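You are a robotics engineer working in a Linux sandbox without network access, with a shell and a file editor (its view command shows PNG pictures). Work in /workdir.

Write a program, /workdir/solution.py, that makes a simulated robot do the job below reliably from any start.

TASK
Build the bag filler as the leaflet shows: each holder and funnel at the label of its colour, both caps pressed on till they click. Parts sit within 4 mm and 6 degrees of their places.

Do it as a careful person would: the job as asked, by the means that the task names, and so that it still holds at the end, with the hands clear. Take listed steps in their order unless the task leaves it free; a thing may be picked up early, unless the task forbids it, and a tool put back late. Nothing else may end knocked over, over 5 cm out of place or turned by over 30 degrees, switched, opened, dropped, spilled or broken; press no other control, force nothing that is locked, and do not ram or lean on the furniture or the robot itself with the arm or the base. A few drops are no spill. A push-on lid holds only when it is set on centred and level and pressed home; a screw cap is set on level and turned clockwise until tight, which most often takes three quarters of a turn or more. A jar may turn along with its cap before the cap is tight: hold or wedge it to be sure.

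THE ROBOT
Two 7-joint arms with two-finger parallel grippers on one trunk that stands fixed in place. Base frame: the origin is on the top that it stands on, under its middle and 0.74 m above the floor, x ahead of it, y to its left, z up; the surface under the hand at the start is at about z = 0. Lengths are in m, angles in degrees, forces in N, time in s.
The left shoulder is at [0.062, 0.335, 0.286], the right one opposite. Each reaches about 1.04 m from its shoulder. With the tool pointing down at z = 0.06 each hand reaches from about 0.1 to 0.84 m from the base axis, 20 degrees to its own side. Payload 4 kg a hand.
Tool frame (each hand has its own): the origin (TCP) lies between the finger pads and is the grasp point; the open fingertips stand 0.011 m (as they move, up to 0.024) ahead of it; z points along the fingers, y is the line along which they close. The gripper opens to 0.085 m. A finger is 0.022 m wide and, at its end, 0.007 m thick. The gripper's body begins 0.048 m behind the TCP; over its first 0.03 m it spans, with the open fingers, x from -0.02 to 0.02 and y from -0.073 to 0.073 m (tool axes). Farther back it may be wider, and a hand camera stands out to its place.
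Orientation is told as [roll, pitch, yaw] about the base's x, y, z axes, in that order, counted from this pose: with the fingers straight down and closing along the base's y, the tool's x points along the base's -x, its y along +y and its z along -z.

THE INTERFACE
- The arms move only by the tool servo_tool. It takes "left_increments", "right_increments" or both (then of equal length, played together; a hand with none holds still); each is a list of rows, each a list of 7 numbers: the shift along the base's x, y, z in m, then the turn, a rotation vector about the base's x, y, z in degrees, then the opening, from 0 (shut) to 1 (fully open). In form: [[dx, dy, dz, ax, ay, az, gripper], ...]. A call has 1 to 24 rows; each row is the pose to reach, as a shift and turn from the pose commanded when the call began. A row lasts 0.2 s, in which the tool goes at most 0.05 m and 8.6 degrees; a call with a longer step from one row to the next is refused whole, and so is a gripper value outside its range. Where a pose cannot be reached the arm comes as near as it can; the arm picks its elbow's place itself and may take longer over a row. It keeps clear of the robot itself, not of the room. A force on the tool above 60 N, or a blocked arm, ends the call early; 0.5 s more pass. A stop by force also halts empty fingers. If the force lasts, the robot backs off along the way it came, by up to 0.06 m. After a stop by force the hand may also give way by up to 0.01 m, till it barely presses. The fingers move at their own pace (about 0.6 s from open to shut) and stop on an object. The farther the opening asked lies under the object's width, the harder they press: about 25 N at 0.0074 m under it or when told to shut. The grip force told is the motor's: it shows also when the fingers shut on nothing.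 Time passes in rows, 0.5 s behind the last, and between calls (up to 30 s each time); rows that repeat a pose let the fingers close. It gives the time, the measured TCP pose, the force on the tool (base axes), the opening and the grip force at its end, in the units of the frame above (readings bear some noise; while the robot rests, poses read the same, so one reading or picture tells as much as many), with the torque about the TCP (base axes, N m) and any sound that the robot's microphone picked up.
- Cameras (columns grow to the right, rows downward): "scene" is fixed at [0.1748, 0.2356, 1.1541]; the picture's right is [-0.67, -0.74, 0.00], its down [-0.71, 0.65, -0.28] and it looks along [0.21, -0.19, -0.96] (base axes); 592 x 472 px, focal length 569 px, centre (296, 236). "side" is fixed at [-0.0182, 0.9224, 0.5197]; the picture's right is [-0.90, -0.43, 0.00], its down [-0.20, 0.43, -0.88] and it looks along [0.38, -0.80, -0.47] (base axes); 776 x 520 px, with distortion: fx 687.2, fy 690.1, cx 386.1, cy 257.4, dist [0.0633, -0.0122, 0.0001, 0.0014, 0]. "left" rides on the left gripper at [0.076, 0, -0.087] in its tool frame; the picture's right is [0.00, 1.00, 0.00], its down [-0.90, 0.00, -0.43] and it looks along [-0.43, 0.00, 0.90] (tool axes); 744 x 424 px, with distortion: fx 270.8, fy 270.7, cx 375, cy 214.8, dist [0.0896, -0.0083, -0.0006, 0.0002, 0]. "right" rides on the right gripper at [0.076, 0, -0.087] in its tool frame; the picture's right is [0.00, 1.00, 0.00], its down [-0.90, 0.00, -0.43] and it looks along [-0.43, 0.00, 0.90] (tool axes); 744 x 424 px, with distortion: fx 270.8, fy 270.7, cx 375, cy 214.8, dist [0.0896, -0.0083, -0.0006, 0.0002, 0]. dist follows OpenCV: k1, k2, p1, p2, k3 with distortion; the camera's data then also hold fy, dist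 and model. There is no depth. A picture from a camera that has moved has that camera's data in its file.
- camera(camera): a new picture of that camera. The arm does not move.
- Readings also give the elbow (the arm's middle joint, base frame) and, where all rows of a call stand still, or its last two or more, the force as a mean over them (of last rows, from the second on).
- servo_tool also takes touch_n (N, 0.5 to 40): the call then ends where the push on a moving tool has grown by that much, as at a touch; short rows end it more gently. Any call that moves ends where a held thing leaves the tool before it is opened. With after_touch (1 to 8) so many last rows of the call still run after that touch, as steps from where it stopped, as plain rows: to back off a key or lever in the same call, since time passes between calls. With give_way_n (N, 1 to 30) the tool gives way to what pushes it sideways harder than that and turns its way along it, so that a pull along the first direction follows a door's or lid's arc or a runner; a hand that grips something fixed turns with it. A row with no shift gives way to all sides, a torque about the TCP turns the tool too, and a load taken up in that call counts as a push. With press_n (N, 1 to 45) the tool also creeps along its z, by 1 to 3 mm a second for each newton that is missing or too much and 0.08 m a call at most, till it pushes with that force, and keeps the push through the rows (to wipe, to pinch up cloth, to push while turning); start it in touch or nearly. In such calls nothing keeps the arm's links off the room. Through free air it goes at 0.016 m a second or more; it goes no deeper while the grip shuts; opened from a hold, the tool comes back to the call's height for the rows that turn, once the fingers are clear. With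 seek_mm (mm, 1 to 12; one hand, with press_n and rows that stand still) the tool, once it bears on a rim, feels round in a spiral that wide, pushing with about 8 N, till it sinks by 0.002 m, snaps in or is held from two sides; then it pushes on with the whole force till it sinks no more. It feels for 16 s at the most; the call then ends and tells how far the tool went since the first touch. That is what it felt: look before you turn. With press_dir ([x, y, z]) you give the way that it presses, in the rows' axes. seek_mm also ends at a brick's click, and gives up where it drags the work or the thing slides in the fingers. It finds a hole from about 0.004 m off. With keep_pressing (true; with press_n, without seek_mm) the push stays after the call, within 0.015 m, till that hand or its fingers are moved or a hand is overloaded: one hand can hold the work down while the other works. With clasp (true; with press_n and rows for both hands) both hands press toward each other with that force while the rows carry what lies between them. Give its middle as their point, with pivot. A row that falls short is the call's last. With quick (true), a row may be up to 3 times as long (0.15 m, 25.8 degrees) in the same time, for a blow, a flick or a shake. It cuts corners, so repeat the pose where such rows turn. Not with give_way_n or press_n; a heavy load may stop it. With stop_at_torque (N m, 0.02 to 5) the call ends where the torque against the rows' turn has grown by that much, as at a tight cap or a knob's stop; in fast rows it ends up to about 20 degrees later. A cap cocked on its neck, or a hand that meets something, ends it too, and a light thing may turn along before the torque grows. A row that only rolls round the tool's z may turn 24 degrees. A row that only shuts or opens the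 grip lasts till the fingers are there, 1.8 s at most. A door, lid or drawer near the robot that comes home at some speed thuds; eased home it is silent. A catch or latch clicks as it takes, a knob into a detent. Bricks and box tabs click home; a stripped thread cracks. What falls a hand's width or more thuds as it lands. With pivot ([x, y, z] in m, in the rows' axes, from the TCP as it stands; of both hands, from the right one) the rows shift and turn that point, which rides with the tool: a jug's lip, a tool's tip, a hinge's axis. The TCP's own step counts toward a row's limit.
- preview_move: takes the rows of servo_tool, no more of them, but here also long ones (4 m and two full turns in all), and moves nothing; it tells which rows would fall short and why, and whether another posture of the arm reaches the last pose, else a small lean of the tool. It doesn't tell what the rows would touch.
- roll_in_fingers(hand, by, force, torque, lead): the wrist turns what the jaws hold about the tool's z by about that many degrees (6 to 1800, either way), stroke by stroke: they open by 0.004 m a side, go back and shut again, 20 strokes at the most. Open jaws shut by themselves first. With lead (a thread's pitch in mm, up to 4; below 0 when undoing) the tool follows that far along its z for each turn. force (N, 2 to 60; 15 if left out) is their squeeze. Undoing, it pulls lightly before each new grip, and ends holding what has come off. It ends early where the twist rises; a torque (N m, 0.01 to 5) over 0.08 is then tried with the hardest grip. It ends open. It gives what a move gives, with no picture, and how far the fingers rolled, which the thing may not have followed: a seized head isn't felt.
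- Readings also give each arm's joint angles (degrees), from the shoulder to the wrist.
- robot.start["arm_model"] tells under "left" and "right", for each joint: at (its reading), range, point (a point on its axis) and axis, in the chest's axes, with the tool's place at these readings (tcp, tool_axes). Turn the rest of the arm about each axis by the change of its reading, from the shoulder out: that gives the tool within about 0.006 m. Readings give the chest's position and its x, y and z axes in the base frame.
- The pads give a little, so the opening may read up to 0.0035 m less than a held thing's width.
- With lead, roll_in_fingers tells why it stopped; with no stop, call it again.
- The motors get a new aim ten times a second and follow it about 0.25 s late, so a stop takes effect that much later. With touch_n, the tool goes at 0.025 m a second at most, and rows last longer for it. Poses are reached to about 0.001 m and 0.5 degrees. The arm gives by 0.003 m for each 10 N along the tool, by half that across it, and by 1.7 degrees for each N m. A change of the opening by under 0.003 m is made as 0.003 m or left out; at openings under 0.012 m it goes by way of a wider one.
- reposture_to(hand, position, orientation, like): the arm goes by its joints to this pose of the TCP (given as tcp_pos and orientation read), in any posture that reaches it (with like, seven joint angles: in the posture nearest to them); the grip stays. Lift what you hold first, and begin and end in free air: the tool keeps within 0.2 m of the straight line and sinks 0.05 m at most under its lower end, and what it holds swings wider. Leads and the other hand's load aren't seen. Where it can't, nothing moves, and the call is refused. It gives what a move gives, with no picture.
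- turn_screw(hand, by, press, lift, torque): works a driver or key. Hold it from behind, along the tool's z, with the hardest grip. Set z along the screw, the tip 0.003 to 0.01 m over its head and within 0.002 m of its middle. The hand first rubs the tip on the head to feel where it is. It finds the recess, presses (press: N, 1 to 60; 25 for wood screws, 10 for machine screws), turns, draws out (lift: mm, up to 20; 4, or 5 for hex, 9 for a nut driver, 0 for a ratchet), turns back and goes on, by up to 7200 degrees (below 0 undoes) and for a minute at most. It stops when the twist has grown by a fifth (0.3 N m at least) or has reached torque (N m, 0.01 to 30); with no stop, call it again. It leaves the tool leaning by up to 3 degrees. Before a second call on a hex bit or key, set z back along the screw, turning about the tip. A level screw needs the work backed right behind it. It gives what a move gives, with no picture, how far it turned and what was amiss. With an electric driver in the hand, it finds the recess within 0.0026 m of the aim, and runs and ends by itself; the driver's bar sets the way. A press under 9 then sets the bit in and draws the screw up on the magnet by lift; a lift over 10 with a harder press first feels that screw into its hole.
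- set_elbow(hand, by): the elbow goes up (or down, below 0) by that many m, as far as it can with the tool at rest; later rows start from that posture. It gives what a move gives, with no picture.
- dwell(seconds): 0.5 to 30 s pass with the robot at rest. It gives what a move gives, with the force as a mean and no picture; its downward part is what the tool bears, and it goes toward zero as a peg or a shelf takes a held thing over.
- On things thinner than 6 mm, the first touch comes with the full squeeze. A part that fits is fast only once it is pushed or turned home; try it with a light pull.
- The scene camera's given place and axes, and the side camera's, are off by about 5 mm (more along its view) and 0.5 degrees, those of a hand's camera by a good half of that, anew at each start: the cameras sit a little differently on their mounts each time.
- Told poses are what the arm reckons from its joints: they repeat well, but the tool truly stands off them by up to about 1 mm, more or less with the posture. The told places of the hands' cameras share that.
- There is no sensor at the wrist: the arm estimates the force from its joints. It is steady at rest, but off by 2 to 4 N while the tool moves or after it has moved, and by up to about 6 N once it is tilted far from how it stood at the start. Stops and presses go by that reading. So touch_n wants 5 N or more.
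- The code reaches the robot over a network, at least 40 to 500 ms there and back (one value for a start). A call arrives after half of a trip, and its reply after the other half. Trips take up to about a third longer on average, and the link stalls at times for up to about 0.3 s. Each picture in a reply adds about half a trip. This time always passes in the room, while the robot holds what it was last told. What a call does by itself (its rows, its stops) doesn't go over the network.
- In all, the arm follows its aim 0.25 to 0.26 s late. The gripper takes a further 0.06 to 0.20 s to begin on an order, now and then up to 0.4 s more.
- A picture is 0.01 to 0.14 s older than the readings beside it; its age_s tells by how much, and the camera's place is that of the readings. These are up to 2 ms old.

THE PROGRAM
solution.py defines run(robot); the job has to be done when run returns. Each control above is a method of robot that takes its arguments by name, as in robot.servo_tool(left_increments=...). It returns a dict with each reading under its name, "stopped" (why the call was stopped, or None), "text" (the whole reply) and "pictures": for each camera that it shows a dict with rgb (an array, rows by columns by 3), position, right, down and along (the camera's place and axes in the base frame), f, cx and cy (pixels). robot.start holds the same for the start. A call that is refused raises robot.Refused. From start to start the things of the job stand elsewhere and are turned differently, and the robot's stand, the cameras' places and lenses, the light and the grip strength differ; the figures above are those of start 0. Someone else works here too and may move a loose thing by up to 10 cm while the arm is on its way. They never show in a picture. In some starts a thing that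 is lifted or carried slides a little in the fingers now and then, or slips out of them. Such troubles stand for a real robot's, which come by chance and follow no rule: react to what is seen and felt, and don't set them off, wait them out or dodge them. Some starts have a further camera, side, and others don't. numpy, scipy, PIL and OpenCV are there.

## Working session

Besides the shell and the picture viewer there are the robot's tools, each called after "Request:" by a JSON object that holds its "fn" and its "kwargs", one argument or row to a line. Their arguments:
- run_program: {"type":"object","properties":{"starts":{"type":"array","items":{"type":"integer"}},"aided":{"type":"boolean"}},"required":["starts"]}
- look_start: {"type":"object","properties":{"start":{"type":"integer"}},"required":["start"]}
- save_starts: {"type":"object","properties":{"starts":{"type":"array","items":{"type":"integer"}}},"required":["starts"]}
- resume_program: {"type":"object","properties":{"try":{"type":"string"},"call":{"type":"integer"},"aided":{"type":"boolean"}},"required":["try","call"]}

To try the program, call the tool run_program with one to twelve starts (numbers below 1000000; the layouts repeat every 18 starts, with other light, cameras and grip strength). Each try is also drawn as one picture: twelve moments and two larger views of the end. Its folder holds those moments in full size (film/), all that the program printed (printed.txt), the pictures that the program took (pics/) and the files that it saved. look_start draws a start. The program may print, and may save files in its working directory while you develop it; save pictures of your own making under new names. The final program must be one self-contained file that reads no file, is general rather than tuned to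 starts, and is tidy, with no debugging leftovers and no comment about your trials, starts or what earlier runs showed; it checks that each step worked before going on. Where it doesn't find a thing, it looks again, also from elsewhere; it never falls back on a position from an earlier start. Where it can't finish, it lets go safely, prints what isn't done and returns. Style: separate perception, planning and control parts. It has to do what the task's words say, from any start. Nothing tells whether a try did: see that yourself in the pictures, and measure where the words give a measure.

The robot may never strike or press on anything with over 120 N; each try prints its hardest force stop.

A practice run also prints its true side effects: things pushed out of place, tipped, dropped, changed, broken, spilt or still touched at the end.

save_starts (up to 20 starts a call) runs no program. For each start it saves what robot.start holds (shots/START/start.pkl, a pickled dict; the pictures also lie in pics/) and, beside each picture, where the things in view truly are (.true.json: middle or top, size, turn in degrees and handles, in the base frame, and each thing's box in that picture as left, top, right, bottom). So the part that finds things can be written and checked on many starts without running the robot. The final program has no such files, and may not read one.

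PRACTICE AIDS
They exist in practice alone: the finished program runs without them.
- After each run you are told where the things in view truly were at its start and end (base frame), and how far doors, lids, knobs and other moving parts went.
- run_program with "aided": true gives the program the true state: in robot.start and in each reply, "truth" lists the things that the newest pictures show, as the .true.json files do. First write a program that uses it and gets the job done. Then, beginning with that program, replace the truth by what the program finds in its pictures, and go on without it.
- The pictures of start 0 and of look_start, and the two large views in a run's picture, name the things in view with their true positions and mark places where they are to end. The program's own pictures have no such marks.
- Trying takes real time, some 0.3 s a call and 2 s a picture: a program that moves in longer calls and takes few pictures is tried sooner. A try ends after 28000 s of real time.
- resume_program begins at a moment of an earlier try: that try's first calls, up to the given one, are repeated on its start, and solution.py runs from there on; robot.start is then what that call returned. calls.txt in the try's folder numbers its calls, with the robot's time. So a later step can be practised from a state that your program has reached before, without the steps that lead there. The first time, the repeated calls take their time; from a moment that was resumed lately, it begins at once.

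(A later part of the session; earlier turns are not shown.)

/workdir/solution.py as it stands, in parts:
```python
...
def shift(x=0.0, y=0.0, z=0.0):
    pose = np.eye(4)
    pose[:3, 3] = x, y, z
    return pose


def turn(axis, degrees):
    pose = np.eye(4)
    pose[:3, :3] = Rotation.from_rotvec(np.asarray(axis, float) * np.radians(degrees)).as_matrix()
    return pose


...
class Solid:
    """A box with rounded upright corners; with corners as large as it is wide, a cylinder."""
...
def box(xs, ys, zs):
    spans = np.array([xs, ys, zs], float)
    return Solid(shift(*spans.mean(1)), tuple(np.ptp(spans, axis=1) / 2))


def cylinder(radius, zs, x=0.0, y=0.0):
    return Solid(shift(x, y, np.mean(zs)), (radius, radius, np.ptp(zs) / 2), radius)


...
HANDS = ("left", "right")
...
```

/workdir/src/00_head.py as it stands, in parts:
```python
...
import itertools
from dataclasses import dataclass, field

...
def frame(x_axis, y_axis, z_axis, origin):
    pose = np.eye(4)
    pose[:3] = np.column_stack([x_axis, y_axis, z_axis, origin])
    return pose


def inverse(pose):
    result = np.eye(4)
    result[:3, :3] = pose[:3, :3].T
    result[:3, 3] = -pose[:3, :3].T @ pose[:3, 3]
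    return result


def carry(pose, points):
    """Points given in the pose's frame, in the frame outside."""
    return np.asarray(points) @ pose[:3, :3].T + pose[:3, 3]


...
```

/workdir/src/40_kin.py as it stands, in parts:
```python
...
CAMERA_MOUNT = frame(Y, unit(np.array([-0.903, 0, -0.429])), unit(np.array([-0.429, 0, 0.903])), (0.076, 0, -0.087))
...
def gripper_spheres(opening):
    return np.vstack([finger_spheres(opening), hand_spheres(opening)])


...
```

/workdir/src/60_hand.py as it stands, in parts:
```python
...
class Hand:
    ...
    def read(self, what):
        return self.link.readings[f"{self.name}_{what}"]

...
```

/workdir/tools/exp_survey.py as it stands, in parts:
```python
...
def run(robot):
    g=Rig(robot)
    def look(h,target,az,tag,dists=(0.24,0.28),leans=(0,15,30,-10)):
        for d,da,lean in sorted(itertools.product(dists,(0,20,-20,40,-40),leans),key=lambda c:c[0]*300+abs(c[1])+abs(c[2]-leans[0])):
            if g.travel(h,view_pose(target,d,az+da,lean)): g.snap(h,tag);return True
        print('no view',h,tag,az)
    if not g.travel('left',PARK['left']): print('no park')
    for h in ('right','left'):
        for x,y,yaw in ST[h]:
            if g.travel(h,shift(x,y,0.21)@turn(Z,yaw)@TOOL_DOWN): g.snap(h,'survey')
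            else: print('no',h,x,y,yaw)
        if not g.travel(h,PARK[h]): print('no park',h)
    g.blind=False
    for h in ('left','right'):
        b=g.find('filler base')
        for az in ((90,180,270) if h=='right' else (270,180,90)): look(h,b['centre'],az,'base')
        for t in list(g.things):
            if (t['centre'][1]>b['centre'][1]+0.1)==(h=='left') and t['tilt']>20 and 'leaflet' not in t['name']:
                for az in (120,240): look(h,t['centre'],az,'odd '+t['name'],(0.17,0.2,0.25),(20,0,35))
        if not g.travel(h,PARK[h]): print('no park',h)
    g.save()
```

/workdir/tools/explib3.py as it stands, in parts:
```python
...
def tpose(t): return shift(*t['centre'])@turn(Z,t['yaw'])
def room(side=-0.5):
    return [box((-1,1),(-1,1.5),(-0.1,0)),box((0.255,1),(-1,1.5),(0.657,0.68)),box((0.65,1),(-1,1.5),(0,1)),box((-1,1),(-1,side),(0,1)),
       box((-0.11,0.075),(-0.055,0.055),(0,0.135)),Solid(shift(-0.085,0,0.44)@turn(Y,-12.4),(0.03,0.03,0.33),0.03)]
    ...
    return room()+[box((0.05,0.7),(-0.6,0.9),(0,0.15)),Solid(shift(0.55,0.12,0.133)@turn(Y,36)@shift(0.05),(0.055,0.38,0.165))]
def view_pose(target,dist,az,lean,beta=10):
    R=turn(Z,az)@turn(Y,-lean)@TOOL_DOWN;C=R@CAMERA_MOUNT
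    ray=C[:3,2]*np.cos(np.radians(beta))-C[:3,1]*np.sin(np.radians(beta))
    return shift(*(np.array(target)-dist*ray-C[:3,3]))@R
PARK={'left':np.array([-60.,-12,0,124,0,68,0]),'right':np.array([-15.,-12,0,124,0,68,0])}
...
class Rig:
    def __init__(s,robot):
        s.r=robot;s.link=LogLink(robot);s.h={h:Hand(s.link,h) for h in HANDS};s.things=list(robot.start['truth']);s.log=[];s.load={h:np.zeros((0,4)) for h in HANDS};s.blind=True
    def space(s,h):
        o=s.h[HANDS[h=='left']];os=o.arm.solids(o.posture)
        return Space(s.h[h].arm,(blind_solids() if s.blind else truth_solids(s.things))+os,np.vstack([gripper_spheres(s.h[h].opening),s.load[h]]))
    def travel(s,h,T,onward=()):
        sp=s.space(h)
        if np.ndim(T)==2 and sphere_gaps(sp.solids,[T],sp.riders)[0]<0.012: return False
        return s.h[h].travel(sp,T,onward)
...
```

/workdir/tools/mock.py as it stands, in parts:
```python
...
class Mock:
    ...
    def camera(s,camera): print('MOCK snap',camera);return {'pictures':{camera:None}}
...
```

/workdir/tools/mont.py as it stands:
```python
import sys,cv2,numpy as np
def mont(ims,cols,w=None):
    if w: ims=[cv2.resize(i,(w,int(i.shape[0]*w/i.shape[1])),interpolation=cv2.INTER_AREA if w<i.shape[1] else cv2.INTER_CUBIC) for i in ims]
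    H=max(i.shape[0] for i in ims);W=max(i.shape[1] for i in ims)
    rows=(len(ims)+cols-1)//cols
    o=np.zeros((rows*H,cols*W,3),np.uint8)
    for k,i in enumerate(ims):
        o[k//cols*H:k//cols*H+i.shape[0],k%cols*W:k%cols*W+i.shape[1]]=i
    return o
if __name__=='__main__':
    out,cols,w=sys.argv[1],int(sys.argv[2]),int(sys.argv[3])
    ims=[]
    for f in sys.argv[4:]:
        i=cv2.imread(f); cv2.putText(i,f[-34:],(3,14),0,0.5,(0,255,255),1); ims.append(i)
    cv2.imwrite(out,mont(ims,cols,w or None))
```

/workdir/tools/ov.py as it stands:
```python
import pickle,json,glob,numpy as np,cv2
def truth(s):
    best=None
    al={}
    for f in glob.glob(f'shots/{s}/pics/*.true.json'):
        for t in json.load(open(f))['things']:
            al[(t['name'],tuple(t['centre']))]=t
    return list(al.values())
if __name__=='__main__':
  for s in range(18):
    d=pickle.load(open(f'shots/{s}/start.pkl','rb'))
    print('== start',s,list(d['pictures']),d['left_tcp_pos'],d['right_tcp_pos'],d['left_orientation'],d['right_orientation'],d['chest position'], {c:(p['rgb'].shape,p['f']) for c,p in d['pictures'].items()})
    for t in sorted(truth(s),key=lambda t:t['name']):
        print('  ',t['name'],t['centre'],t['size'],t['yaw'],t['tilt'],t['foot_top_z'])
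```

```bash
cd /workdir; cat > src/20_view.py <<'EOF'

# ======================================================================================================
# Perception: pictures
# ======================================================================================================

class View:
    """A picture of a hand's camera. The mount is that camera's error of place, shared by all its pictures."""

    def __init__(self, picture, mount, opening):
        self.rgb = np.asarray(picture["rgb"], np.uint8)
        axes = Rotation.from_matrix(np.column_stack([picture[name] for name in ("right", "down", "along")]))
        self.told, self.mount = frame(*axes.as_matrix().T, picture["position"]), mount
        self.focal = np.array([picture["f"], picture.get("fy", picture["f"])])
        self.centre = np.array([picture["cx"], picture["cy"]])
        self.lens = picture.get("dist", np.zeros(5))
        self.tool = self.told @ inverse(CAMERA_MOUNT)
        self.gripper = gripper_spheres(opening)
        self.gripper = self.gripper[self.gripper[:, 2] > -0.088]

    @property
    def pose(self):
        return self.told @ self.mount

    @property
    def eye(self):
        return self.pose[:3, 3]

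    @cached_property
    def shades(self):
        """The picture on a scale where a step in the material counts about alike in light and in shade."""
        return np.log(self.rgb.astype(np.float32) + 25)

    def project(self, points):
        """Pixel places (column, row) of points; far off the picture for those that the camera cannot face."""
        x, y, depth = np.moveaxis(carry(inverse(self.pose), points), -1, 0)
        ahead = depth > 0.55 * np.hypot(x, y)
        depth = np.where(ahead, depth, 1.0)
        x, y = np.where(ahead, x / depth, -2.0), np.where(ahead, y / depth, -2.0)
        k1, k2, p1, p2, k3 = self.lens
        square = x * x + y * y
        radial = 1 + square * (k1 + square * (k2 + square * k3))
        return np.stack([x * radial + 2 * p1 * x * y + p2 * (square + 2 * x * x),
                         y * radial + p1 * (square + 2 * y * y) + 2 * p2 * x * y], -1) * self.focal + self.centre

    def framed(self, pixels, border=4):
        return ((pixels > border) & (pixels < np.array(self.rgb.shape[1::-1]) - 1 - border)).all(-1)

    def past_gripper(self, points, margin=0.002):
        """Which points the hand's own fingers leave in sight."""
        rays, middles = points.reshape(-1, 3) - self.eye, carry(self.tool, self.gripper[:, :3]) - self.eye
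        lengths = np.linalg.norm(rays, axis=1, keepdims=True)
        along = rays / lengths @ middles.T
        depth = (self.gripper[:, 3] + margin) ** 2 - (middles ** 2).sum(1) + along ** 2
        hidden = (depth > 0) & (along - np.sqrt(np.maximum(depth, 0)) < lengths)
        return ~hidden.any(1).reshape(points.shape[:-1])

    @cached_property
    def open_pixels(self):
        """A mask of the pixels that look past the gripper."""
        rows, columns = self.rgb.shape[:2]
        pixels = np.stack(np.meshgrid(np.arange(1.5, columns, 4), np.arange(1.5, rows, 4)), -1)
        rays = cv2.undistortPoints(((pixels - self.centre) / self.focal).reshape(-1, 1, 2), np.eye(3), self.lens)
        far = carry(self.pose, np.insert(rays[:, 0], 2, 1.0, axis=1)).reshape(*pixels.shape[:2], 3)
        mask = cv2.resize(self.past_gripper(far).astype(np.uint8), (columns, rows), interpolation=cv2.INTER_NEAREST)
        return cv2.erode(mask, np.ones((5, 5)), borderValue=0)

    def lookup(self, image, points):
        """The image's values where the points show, and whether they show at all."""
        pixels = self.project(points)
        return sample(image, pixels), sample(self.open_pixels, pixels) > 0


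def sample(image, pixels):
    """The image's values at pixel places of any shape; zero outside."""
    flat = pixels.reshape(-1, 2).astype(np.float32)
    padded = np.resize(flat, (len(flat) // 512 + 1, 512, 2))
    values = cv2.remap(image, padded, None, cv2.INTER_LINEAR).reshape(-1, *image.shape[2:])
    return values[:len(flat)].reshape(pixels.shape[:-1] + image.shape[2:])


def ground_grid(xs, ys, z=0.0):
    return np.stack(np.broadcast_arrays(xs[:, None], ys[None], z), -1)


def find_wall(views, outward, span):
    """How far out the table meets a wall: a long straight step from light to dark. None if none shows."""
    offsets, along = np.arange(*span, 0.003), np.arange(-0.9, 0.9, 0.01)
    points = offsets[:, None, None] * outward + along[:, None] * np.cross(Z, outward)
    support = np.zeros((len(offsets) - 9, len(along)), bool)
    for view in views:
        shades, shown = view.lookup(view.shades, points)
        runs = np.lib.stride_tricks.sliding_window_view(np.where(shown, shades.mean(-1), np.nan), 10, axis=0)
        step = runs[..., :4].min(-1) - runs[..., 6:].max(-1)
        support |= (step > 0.1) & (np.ptp(runs[..., :4], axis=-1) < step) & (np.ptp(shades[:-9], axis=-1) < 0.3)
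    lengths = ndimage.uniform_filter1d(support.sum(1) * 0.01, 3)
    return offsets[np.argmax(lengths)] + 0.0135 if lengths.max() > 0.1 else None
EOF
sed -i 's/^from dataclasses import dataclass, field/from dataclasses import dataclass, field\nfrom functools import cached_property/' src/00_head.py
cat > tools/lib.py <<'EOF'
import glob,sys,pickle,numpy as np
def load(*extra):
    src=''.join(open(f).read() for f in sorted(glob.glob('/workdir/src/*.py'))+list(extra))
    open('/tmp/built.py','w').write(src)
    import importlib.util
    sp=importlib.util.spec_from_file_location('built','/tmp/built.py');m=importlib.util.module_from_spec(sp);sys.modules['built']=m;sp.loader.exec_module(m);return m
EOF
cat > /tmp/t.py <<'EOF'
import sys;sys.path.insert(0,'tools')
from lib import *
import cv2
from mont import mont
M=load()
ims=[]
for s in range(18):
    d=pickle.load(open(f'shots/{s}/start.pkl','rb'))
    V=[M.View(d['pictures'][h],np.eye(4),0.085) for h in ('left','right')]
    print(s,M.find_wall(V,M.X,(0.56,0.9)),M.find_wall(V,-M.Y,(0.42,0.95)))
for e in pickle.load(open('runs/008_start0/log.pkl','rb'))[::5]+pickle.load(open('runs/004_start0/log.pkl','rb'))[:1]:
    v=M.View(e['pic'],np.eye(4),e['w']['left']);im=v.rgb[...,::-1].copy();im=(255*(im/255)**0.6).astype('uint8');cv2.drawContours(im,cv2.findContours(v.open_pixels,cv2.RETR_LIST,cv2.CHAIN_APPROX_NONE)[0],-1,(0,255,0));ims.append(im)
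cv2.imwrite('view/a.png',mont(ims,2))
EOF
rm -f view/a.png; python3 /tmp/t.py
```

```text
0 0.7235000000000001 0.6975000000000001
1 0.7175000000000001 0.5955
2 0.6665000000000001 0.6435000000000001
3 0.7145000000000001 0.6975000000000001
4 0.7265000000000001 0.5445000000000001
5 0.7145000000000001 0.6885000000000002
6 0.7205000000000001 0.6375000000000001
7 0.6605000000000001 None
8 0.7175000000000001 0.6975000000000001
9 0.7145000000000001 0.48750000000000004
10 0.6695000000000001 0.6975000000000001
11 0.7145000000000001 0.6945000000000002
12 0.7175000000000001 0.6015
13 0.6665000000000001 0.6435000000000001
14 0.7205000000000001 0.5985000000000001
15 0.7175000000000001 0.7485000000000003
16 0.7235000000000001 0.6045000000000001
17 0.7205000000000001 0.6495000000000001
```

View /workdir/view/a.png

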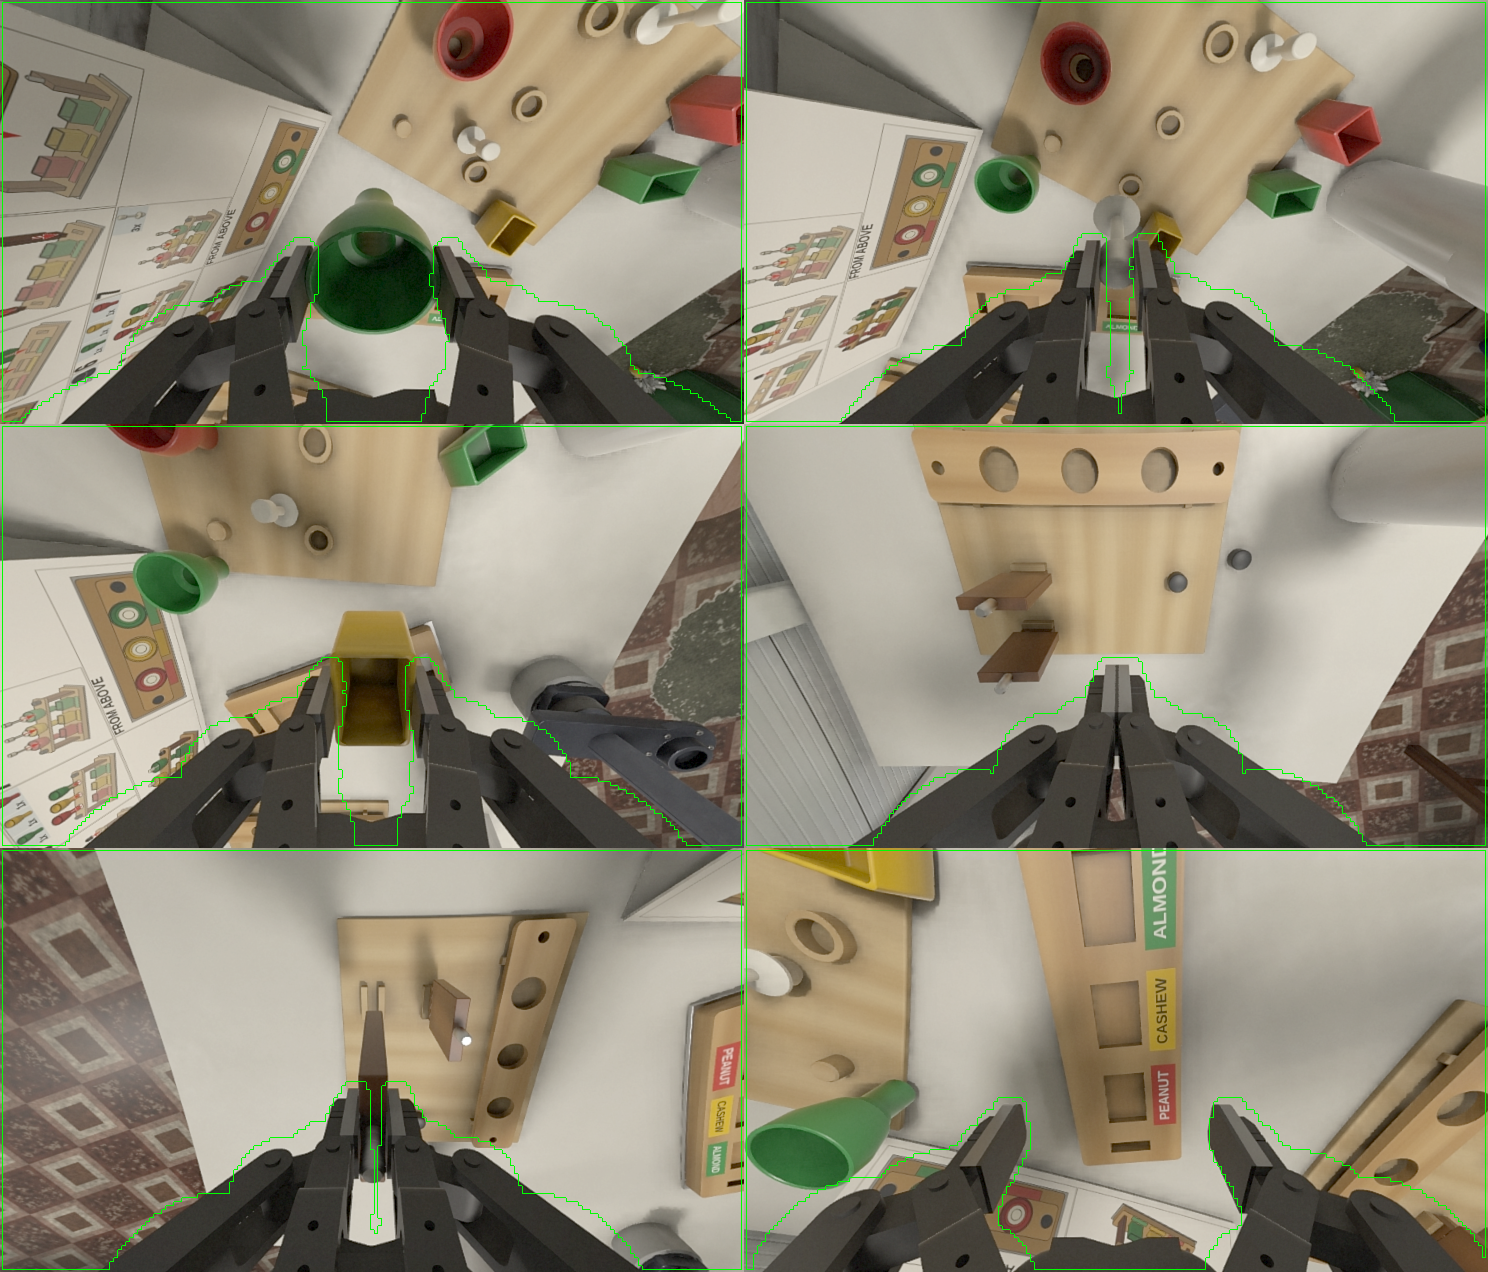

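```bash
cd /workdir; python3 - <<'EOF'
s=open('src/20_view.py').read()
s=s.replace("""        self.gripper = gripper_spheres(opening)
        self.gripper = self.gripper[self.gripper[:, 2] > -0.088]
""","""        spheres = gripper_spheres(opening)
        self.gripper = np.vstack([spheres[spheres[:, 2] > -0.088], PALM_SPHERES])
""")
s=s.replace("class View:","PALM_SPHERES = [(0.006, y, -0.068, 0.013) for y in (-0.024, -0.012, 0, 0.012, 0.024)]\n\n\nclass View:")
open('src/20_view.py','w').write(s)
s=open('tools/explib3.py').read()
a=s.index('def room');b=s.index('def view_pose')
s=s[:a]+'''def room(back,side):
    return [box((-1,1),(-1,1.5),(-0.1,0)),box((back-0.372,1),(-1,1.5),(0.657,0.69)),box((back-0.01,1),(-1,1.5),(0,1)),box((-1,1),(-1,side+0.01),(0,1)),
       box((-0.11,0.075),(-0.055,0.055),(0,0.135)),Solid(shift(-0.085,0,0.44)@turn(Y,-12.4),(0.03,0.03,0.33),0.03)]
def truth_solids(things,back,side):
    s=room(back,side)+[Solid(shift(back-0.11,side+0.76,0.133)@turn(Y,36)@shift(0.05),(0.055,0.25,0.165))]
    for t in things:
        if 'leaflet' in t['name']: pass
        elif t['tilt']>30: s.append(cylinder(0.05,(0,0.06),*t['centre'][:2]))
        else: s.append(Solid(tpose(t),tuple(np.array(t['size'])/2)))
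    return s
def blind_solids(back,side):
    return room(back,side)+[box((0.05,0.7),(-0.6,0.9),(0,0.15)),Solid(shift(back-0.11,0.12,0.133)@turn(Y,36)@shift(0.05),(0.055,0.38,0.165))]
'''+s[b:]
s=s.replace("s.blind=True\n","s.blind=True\n        V=[View(robot.start['pictures'][h],np.eye(4),0.085) for h in HANDS];s.back=find_wall(V,X,(0.56,0.9)) or 0.62;s.side=-(find_wall(V,-Y,(0.42,0.95)) or 0.49)\n")
s=s.replace("blind_solids() if s.blind else truth_solids(s.things)","blind_solids(s.back,s.side) if s.blind else truth_solids(s.things,s.back,s.side)")
open('tools/explib3.py','w').write(s)
s=open('tools/exp_survey.py').read()
s=s.replace("    if not g.travel('left',PARK['left']): print('no park')\n","    for h in ('right','left','right'):\n        if not g.travel(h,PARK[h]): print('no park',h)\n")
open('tools/exp_survey.py','w').write(s)
EOF
cat src/*.py tools/explib3.py tools/exp_survey.py > solution.py; for s in $(seq 0 17); do echo -n "== $s "; python3 tools/mock.py $s 2>&1 | grep -v "MOCK snap" | tr '\n' ';'; echo $(wc -l < /tmp/moves.txt) $(grep -c repos /tmp/moves.txt); done
```

```text
== 0 47 8
== 1 41 5
== 2 no park right;no park right;no right 0.42 -0.34 180;97 33
== 3 45 6
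== 4 41 5
== 5 56 10
== 6 39 4
== 7 no view right odd yellow funnel 120;89 28
== 8 46 8
== 9 no park left;41 6
== 10 110 38
== 11 47 7
== 12 48 8
== 13 86 28
== 14 53 10
== 15 44 6
== 16 53 11
== 17 48 6
```

Request:
{"fn": "run_program", "kwargs": {
  "starts": [0,2,5,7,10,12],
  "aided": true
}}

```text
start 0: the program ran to its end; ended at 153 s after 71 calls; force stops 0; side effects: none; picture: runs/009_start0/film.png
truly, at the start (base frame, m): filler base middle [0.311, 0.022, 0.013], turned -154.0 degrees; upright middle [0.429, 0.523, 0.078], turned -87.0 degrees; upright middle [0.433, 0.448, 0.078], turned -87.0 degrees; funnel deck middle [0.369, 0.339, 0.021], turned 3.0 degrees; red bag holder middle [0.178, -0.361, 0.032], turned 162.0 degrees; red funnel middle [0.445, -0.28, 0.05], turned -90.0 degrees; stopper middle [0.371, -0.22, 0.047], turned 149.0 degrees; yellow bag holder middle [0.268, -0.153, 0.034], turned 94.0 degrees; yellow funnel middle [0.474, -0.411, 0.05], turned -32.0 degrees; stopper middle [0.377, -0.401, 0.047], turned 105.0 degrees; green bag holder middle [0.177, -0.281, 0.032], turned -143.0 degrees; green funnel middle [0.46, -0.147, 0.05], turned -177.0 degrees; stopper middle [0.292, -0.382, 0.047], turned 25.0 degrees; locking cap middle [0.181, 0.417, 0.01], turned -152.0 degrees; locking cap middle [0.325, 0.446, 0.018], turned 8.0 degrees; filler leaflet middle [0.62, 0.05, 0.133], turned -90.0 degrees
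truly, at the end (base frame, m): filler base middle [0.311, 0.022, 0.013], turned -154.0 degrees; upright middle [0.429, 0.523, 0.078], turned -87.0 degrees; upright middle [0.433, 0.448, 0.078], turned -87.0 degrees; funnel deck middle [0.369, 0.339, 0.021], turned 3.0 degrees; red bag holder middle [0.178, -0.361, 0.032], turned 162.0 degrees; red funnel middle [0.445, -0.28, 0.05], turned -90.0 degrees; stopper middle [0.371, -0.22, 0.047], turned 149.0 degrees; yellow bag holder middle [0.268, -0.153, 0.034], turned 94.0 degrees; yellow funnel middle [0.474, -0.411, 0.05], turned -32.0 degrees; stopper middle [0.377, -0.401, 0.047], turned 105.0 degrees; green bag holder middle [0.177, -0.281, 0.032], turned -143.0 degrees; green funnel middle [0.46, -0.147, 0.05], turned -177.0 degrees; stopper middle [0.292, -0.382, 0.047], turned 25.0 degrees; locking cap middle [0.181, 0.417, 0.01], turned -152.0 degrees; locking cap middle [0.325, 0.446, 0.018], turned 8.0 degrees; funnel board middle [0.35, -0.28, 0.012], turned -90.0 degrees

start 2: the program ran to its end; ended at 240 s after 120 calls; force stops 0; side effects: none; picture: runs/009_start2/film.png
truly, at the start (base frame, m): filler base middle [0.309, 0.108, 0.013], turned -95.0 degrees; upright middle [0.37, 0.525, 0.078], turned -90.0 degrees; upright middle [0.37, 0.45, 0.078], turned -90.0 degrees; funnel deck middle [0.3, 0.345, 0.021], turned 0.0 degrees; red bag holder middle [0.227, -0.323, 0.034], turned 171.0 degrees; red funnel middle [0.395, -0.23, 0.05], turned -90.0 degrees; stopper middle [0.231, -0.108, 0.047], turned -157.0 degrees; yellow bag holder middle [0.153, -0.125, 0.034], turned -45.0 degrees; yellow funnel middle [0.42, -0.347, 0.05], turned 96.0 degrees; stopper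 middle [0.529, -0.209, 0.013], turned 126.0 degrees; green bag holder middle [0.172, -0.247, 0.034], turned -161.0 degrees; green funnel middle [0.395, -0.142, 0.05], turned -90.0 degrees; stopper middle [0.308, -0.305, 0.047], turned 157.0 degrees; locking cap middle [0.189, 0.576, 0.013], turned 84.0 degrees; locking cap middle [0.32, 0.491, 0.018], turned 97.0 degrees; filler leaflet middle [0.57, 0.1, 0.133], turned -90.0 degrees
truly, at the end (base frame, m): filler base middle [0.309, 0.108, 0.013], turned -95.0 degrees; upright middle [0.37, 0.525, 0.078], turned -90.0 degrees; upright middle [0.37, 0.45, 0.078], turned -90.0 degrees; funnel deck middle [0.3, 0.345, 0.021], turned 0.0 degrees; red bag holder middle [0.227, -0.323, 0.034], turned 171.0 degrees; red funnel middle [0.395, -0.23, 0.05], turned -90.0 degrees; stopper middle [0.231, -0.108, 0.047], turned -157.0 degrees; yellow bag holder middle [0.153, -0.125, 0.034], turned -45.0 degrees; yellow funnel middle [0.42, -0.347, 0.05], turned 96.0 degrees; stopper middle [0.529, -0.209, 0.013], turned 126.0 degrees; green bag holder middle [0.172, -0.247, 0.034], turned -161.0 degrees; green funnel middle [0.395, -0.142, 0.05], turned -90.0 degrees; stopper middle [0.308, -0.305, 0.047], turned 157.0 degrees; locking cap middle [0.189, 0.576, 0.013], turned 84.0 degrees; locking cap middle [0.32, 0.491, 0.018], turned 97.0 degrees; filler frame board middle [0.3, 0.43, 0.011], turned -90.0 degrees
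no park right
no park right
no right 0.42 -0.34 180

start 5: the program ran to its end; ended at 200 s after 106 calls; force stops 0; side effects: none; picture: runs/009_start5/film.png
truly, at the start (base frame, m): filler base middle [0.351, 0.056, 0.013], turned -90.0 degrees; upright middle [0.446, 0.523, 0.078], turned -88.0 degrees; upright middle [0.448, 0.448, 0.078], turned -88.0 degrees; funnel deck middle [0.381, 0.341, 0.021], turned 2.0 degrees; red bag holder middle [0.295, -0.458, 0.018], turned 178.0 degrees; red funnel middle [0.445, -0.28, 0.05], turned -90.0 degrees; stopper middle [0.365, -0.275, 0.047], turned -74.0 degrees; yellow bag holder middle [0.306, -0.16, 0.034], turned -40.0 degrees; yellow funnel middle [0.454, -0.455, 0.023], turned 13.0 degrees; stopper middle [0.31, -0.26, 0.047], turned 2.0 degrees; green bag holder middle [0.226, -0.286, 0.034], turned -135.0 degrees; green funnel middle [0.47, -0.17, 0.05], turned 162.0 degrees; stopper middle [0.299, -0.362, 0.047], turned 149.0 degrees; locking cap middle [0.374, 0.472, 0.018], turned 98.0 degrees; locking cap middle [0.33, 0.44, 0.018], turned -88.0 degrees; filler leaflet middle [0.62, 0.05, 0.133], turned -90.0 degrees
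truly, at the end (base frame, m): filler base middle [0.351, 0.056, 0.013], turned -90.0 degrees; upright middle [0.446, 0.523, 0.078], turned -88.0 degrees; upright middle [0.448, 0.448, 0.078], turned -88.0 degrees; funnel deck middle [0.381, 0.341, 0.021], turned 2.0 degrees; red bag holder middle [0.295, -0.458, 0.018], turned 178.0 degrees; red funnel middle [0.445, -0.28, 0.05], turned -90.0 degrees; stopper middle [0.365, -0.275, 0.047], turned -74.0 degrees; yellow bag holder middle [0.306, -0.16, 0.034], turned -40.0 degrees; yellow funnel middle [0.454, -0.455, 0.023], turned 13.0 degrees; stopper middle [0.31, -0.26, 0.047], turned 2.0 degrees; green bag holder middle [0.226, -0.286, 0.034], turned -135.0 degrees; green funnel middle [0.47, -0.17, 0.05], turned 162.0 degrees; stopper middle [0.299, -0.362, 0.047], turned 149.0 degrees; locking cap middle [0.374, 0.472, 0.018], turned 98.0 degrees; locking cap middle [0.33, 0.44, 0.018], turned -88.0 degrees; funnel board middle [0.35, -0.28, 0.012], turned -90.0 degrees

start 7: the program ran to its end; ended at 219 s after 121 calls; force stops 0; side effects: none; picture: runs/009_start7/film.png
truly, at the start (base frame, m): filler base middle [0.27, 0.104, 0.013], turned -93.0 degrees; upright middle [0.365, 0.52, 0.078], turned -91.0 degrees; upright middle [0.364, 0.445, 0.078], turned -91.0 degrees; funnel deck middle [0.292, 0.341, 0.021], turned -1.0 degrees; red bag holder middle [0.223, -0.351, 0.034], turned 137.0 degrees; red funnel middle [0.446, -0.178, 0.05], turned 75.0 degrees; stopper middle [0.326, -0.215, 0.047], turned 12.0 degrees; yellow bag holder middle [0.198, -0.126, 0.034], turned -23.0 degrees; yellow funnel middle [0.381, -0.407, 0.023], turned -130.0 degrees; stopper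 middle [0.285, -0.098, 0.047], turned 0.0 degrees; green bag holder middle [0.212, -0.234, 0.034], turned -63.0 degrees; green funnel middle [0.415, -0.097, 0.05], turned 3.0 degrees; stopper middle [0.123, -0.195, 0.039], turned 167.0 degrees; locking cap middle [0.262, 0.576, 0.011], turned -175.0 degrees; locking cap middle [0.136, 0.503, 0.018], turned -36.0 degrees; funnel board middle [0.3, -0.23, 0.012], turned -90.0 degrees
truly, at the end (base frame, m): filler base middle [0.27, 0.104, 0.013], turned -93.0 degrees; upright middle [0.365, 0.52, 0.078], turned -91.0 degrees; upright middle [0.364, 0.445, 0.078], turned -91.0 degrees; funnel deck middle [0.292, 0.341, 0.021], turned -1.0 degrees; red bag holder middle [0.223, -0.351, 0.034], turned 137.0 degrees; red funnel middle [0.446, -0.178, 0.05], turned 75.0 degrees; stopper middle [0.326, -0.215, 0.047], turned 12.0 degrees; yellow bag holder middle [0.198, -0.126, 0.034], turned -23.0 degrees; yellow funnel middle [0.381, -0.407, 0.023], turned -130.0 degrees; stopper middle [0.285, -0.098, 0.047], turned 0.0 degrees; green bag holder middle [0.212, -0.234, 0.034], turned -63.0 degrees; green funnel middle [0.415, -0.097, 0.05], turned 3.0 degrees; stopper middle [0.123, -0.195, 0.039], turned 167.0 degrees; locking cap middle [0.262, 0.576, 0.011], turned -175.0 degrees; locking cap middle [0.136, 0.503, 0.018], turned -36.0 degrees; filler frame board middle [0.294, 0.426, 0.011], turned -91.0 degrees
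no view right odd yellow funnel 120

start 10: the program ran to its end; ended at 256 s after 139 calls; force stops 0; side effects: none; picture: runs/009_start10/film.png
truly, at the start (base frame, m): filler base middle [0.236, 0.051, 0.013], turned -85.0 degrees; upright middle [0.367, 0.478, 0.078], turned -91.0 degrees; upright middle [0.366, 0.403, 0.078], turned -91.0 degrees; funnel deck middle [0.294, 0.3, 0.021], turned -1.0 degrees; red bag holder middle [0.17, -0.429, 0.032], turned -78.0 degrees; red funnel middle [0.395, -0.28, 0.05], turned -90.0 degrees; stopper middle [0.256, -0.219, 0.047], turned -126.0 degrees; yellow bag holder middle [0.174, -0.177, 0.034], turned -172.0 degrees; yellow funnel middle [0.358, -0.456, 0.023], turned 122.0 degrees; stopper middle [0.532, -0.327, 0.013], turned 128.0 degrees; green bag holder middle [0.18, -0.293, 0.034], turned 87.0 degrees; green funnel middle [0.352, -0.197, 0.05], turned 93.0 degrees; stopper middle [0.247, -0.35, 0.047], turned -48.0 degrees; locking cap middle [0.206, 0.52, 0.018], turned 82.0 degrees; locking cap middle [0.312, 0.421, 0.018], turned 1.0 degrees; filler leaflet middle [0.573, 0.028, 0.133], turned -90.0 degrees
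truly, at the end (base frame, m): filler base middle [0.236, 0.051, 0.013], turned -85.0 degrees; upright middle [0.367, 0.478, 0.078], turned -91.0 degrees; upright middle [0.366, 0.403, 0.078], turned -91.0 degrees; funnel deck middle [0.294, 0.3, 0.021], turned -1.0 degrees; red bag holder middle [0.17, -0.429, 0.032], turned -78.0 degrees; red funnel middle [0.395, -0.28, 0.05], turned -90.0 degrees; stopper middle [0.256, -0.219, 0.047], turned -126.0 degrees; yellow bag holder middle [0.174, -0.177, 0.034], turned -172.0 degrees; yellow funnel middle [0.358, -0.456, 0.023], turned 122.0 degrees; stopper middle [0.532, -0.327, 0.013], turned 128.0 degrees; green bag holder middle [0.18, -0.293, 0.034], turned 87.0 degrees; green funnel middle [0.352, -0.197, 0.05], turned 93.0 degrees; stopper middle [0.247, -0.35, 0.047], turned -48.0 degrees; locking cap middle [0.206, 0.52, 0.018], turned 82.0 degrees; locking cap middle [0.312, 0.421, 0.018], turned 1.0 degrees; funnel board middle [0.3, -0.28, 0.012], turned -90.0 degrees

start 12: the program ran to its end; ended at 151 s after 75 calls; force stops 0; side effects: none; picture: runs/009_start12/film.png
truly, at the start (base frame, m): filler base middle [0.297, 0.142, 0.013], turned 123.0 degrees; upright middle [0.412, 0.586, 0.078], turned -89.0 degrees; upright middle [0.414, 0.511, 0.078], turned -89.0 degrees; funnel deck middle [0.346, 0.405, 0.021], turned 1.0 degrees; red bag holder middle [0.25, -0.235, 0.034], turned 23.0 degrees; red funnel middle [0.471, -0.193, 0.05], turned -157.0 degrees; stopper middle [0.384, -0.074, 0.047], turned 176.0 degrees; yellow bag holder middle [0.269, -0.078, 0.034], turned 156.0 degrees; yellow funnel middle [0.466, -0.289, 0.05], turned -23.0 degrees; stopper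 middle [0.304, -0.295, 0.047], turned 79.0 degrees; green bag holder middle [0.227, -0.165, 0.034], turned -144.0 degrees; green funnel middle [0.445, -0.092, 0.05], turned -90.0 degrees; stopper middle [0.379, -0.291, 0.047], turned -49.0 degrees; locking cap middle [0.266, 0.614, 0.018], turned 84.0 degrees; locking cap middle [0.167, 0.49, 0.011], turned 102.0 degrees; filler leaflet middle [0.62, 0.15, 0.133], turned -90.0 degrees
truly, at the end (base frame, m): filler base middle [0.297, 0.142, 0.013], turned 123.0 degrees; upright middle [0.412, 0.586, 0.078], turned -89.0 degrees; upright middle [0.414, 0.511, 0.078], turned -89.0 degrees; funnel deck middle [0.346, 0.405, 0.021], turned 1.0 degrees; red bag holder middle [0.25, -0.235, 0.034], turned 23.0 degrees; red funnel middle [0.471, -0.193, 0.05], turned -157.0 degrees; stopper middle [0.384, -0.074, 0.047], turned 176.0 degrees; yellow bag holder middle [0.269, -0.078, 0.034], turned 156.0 degrees; yellow funnel middle [0.466, -0.289, 0.05], turned -23.0 degrees; stopper middle [0.304, -0.295, 0.047], turned 79.0 degrees; green bag holder middle [0.227, -0.165, 0.034], turned -144.0 degrees; green funnel middle [0.445, -0.092, 0.05], turned -90.0 degrees; stopper middle [0.379, -0.291, 0.047], turned -49.0 degrees; locking cap middle [0.266, 0.614, 0.018], turned 84.0 degrees; locking cap middle [0.167, 0.49, 0.011], turned 102.0 degrees; filler frame board middle [0.344, 0.49, 0.011], turned -89.0 degrees
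```

```bash
cd /workdir; ls runs; du -sh runs; df -h . | tail -1
```

```text
002_start0
003_start10
004_start0
005_start0
006_start0
007_start0
008_start0
009_start0
009_start10
009_start12
009_start2
009_start5
009_start7
403M	runs
/dev/vda        252G  1.9G   80G   3% /
```

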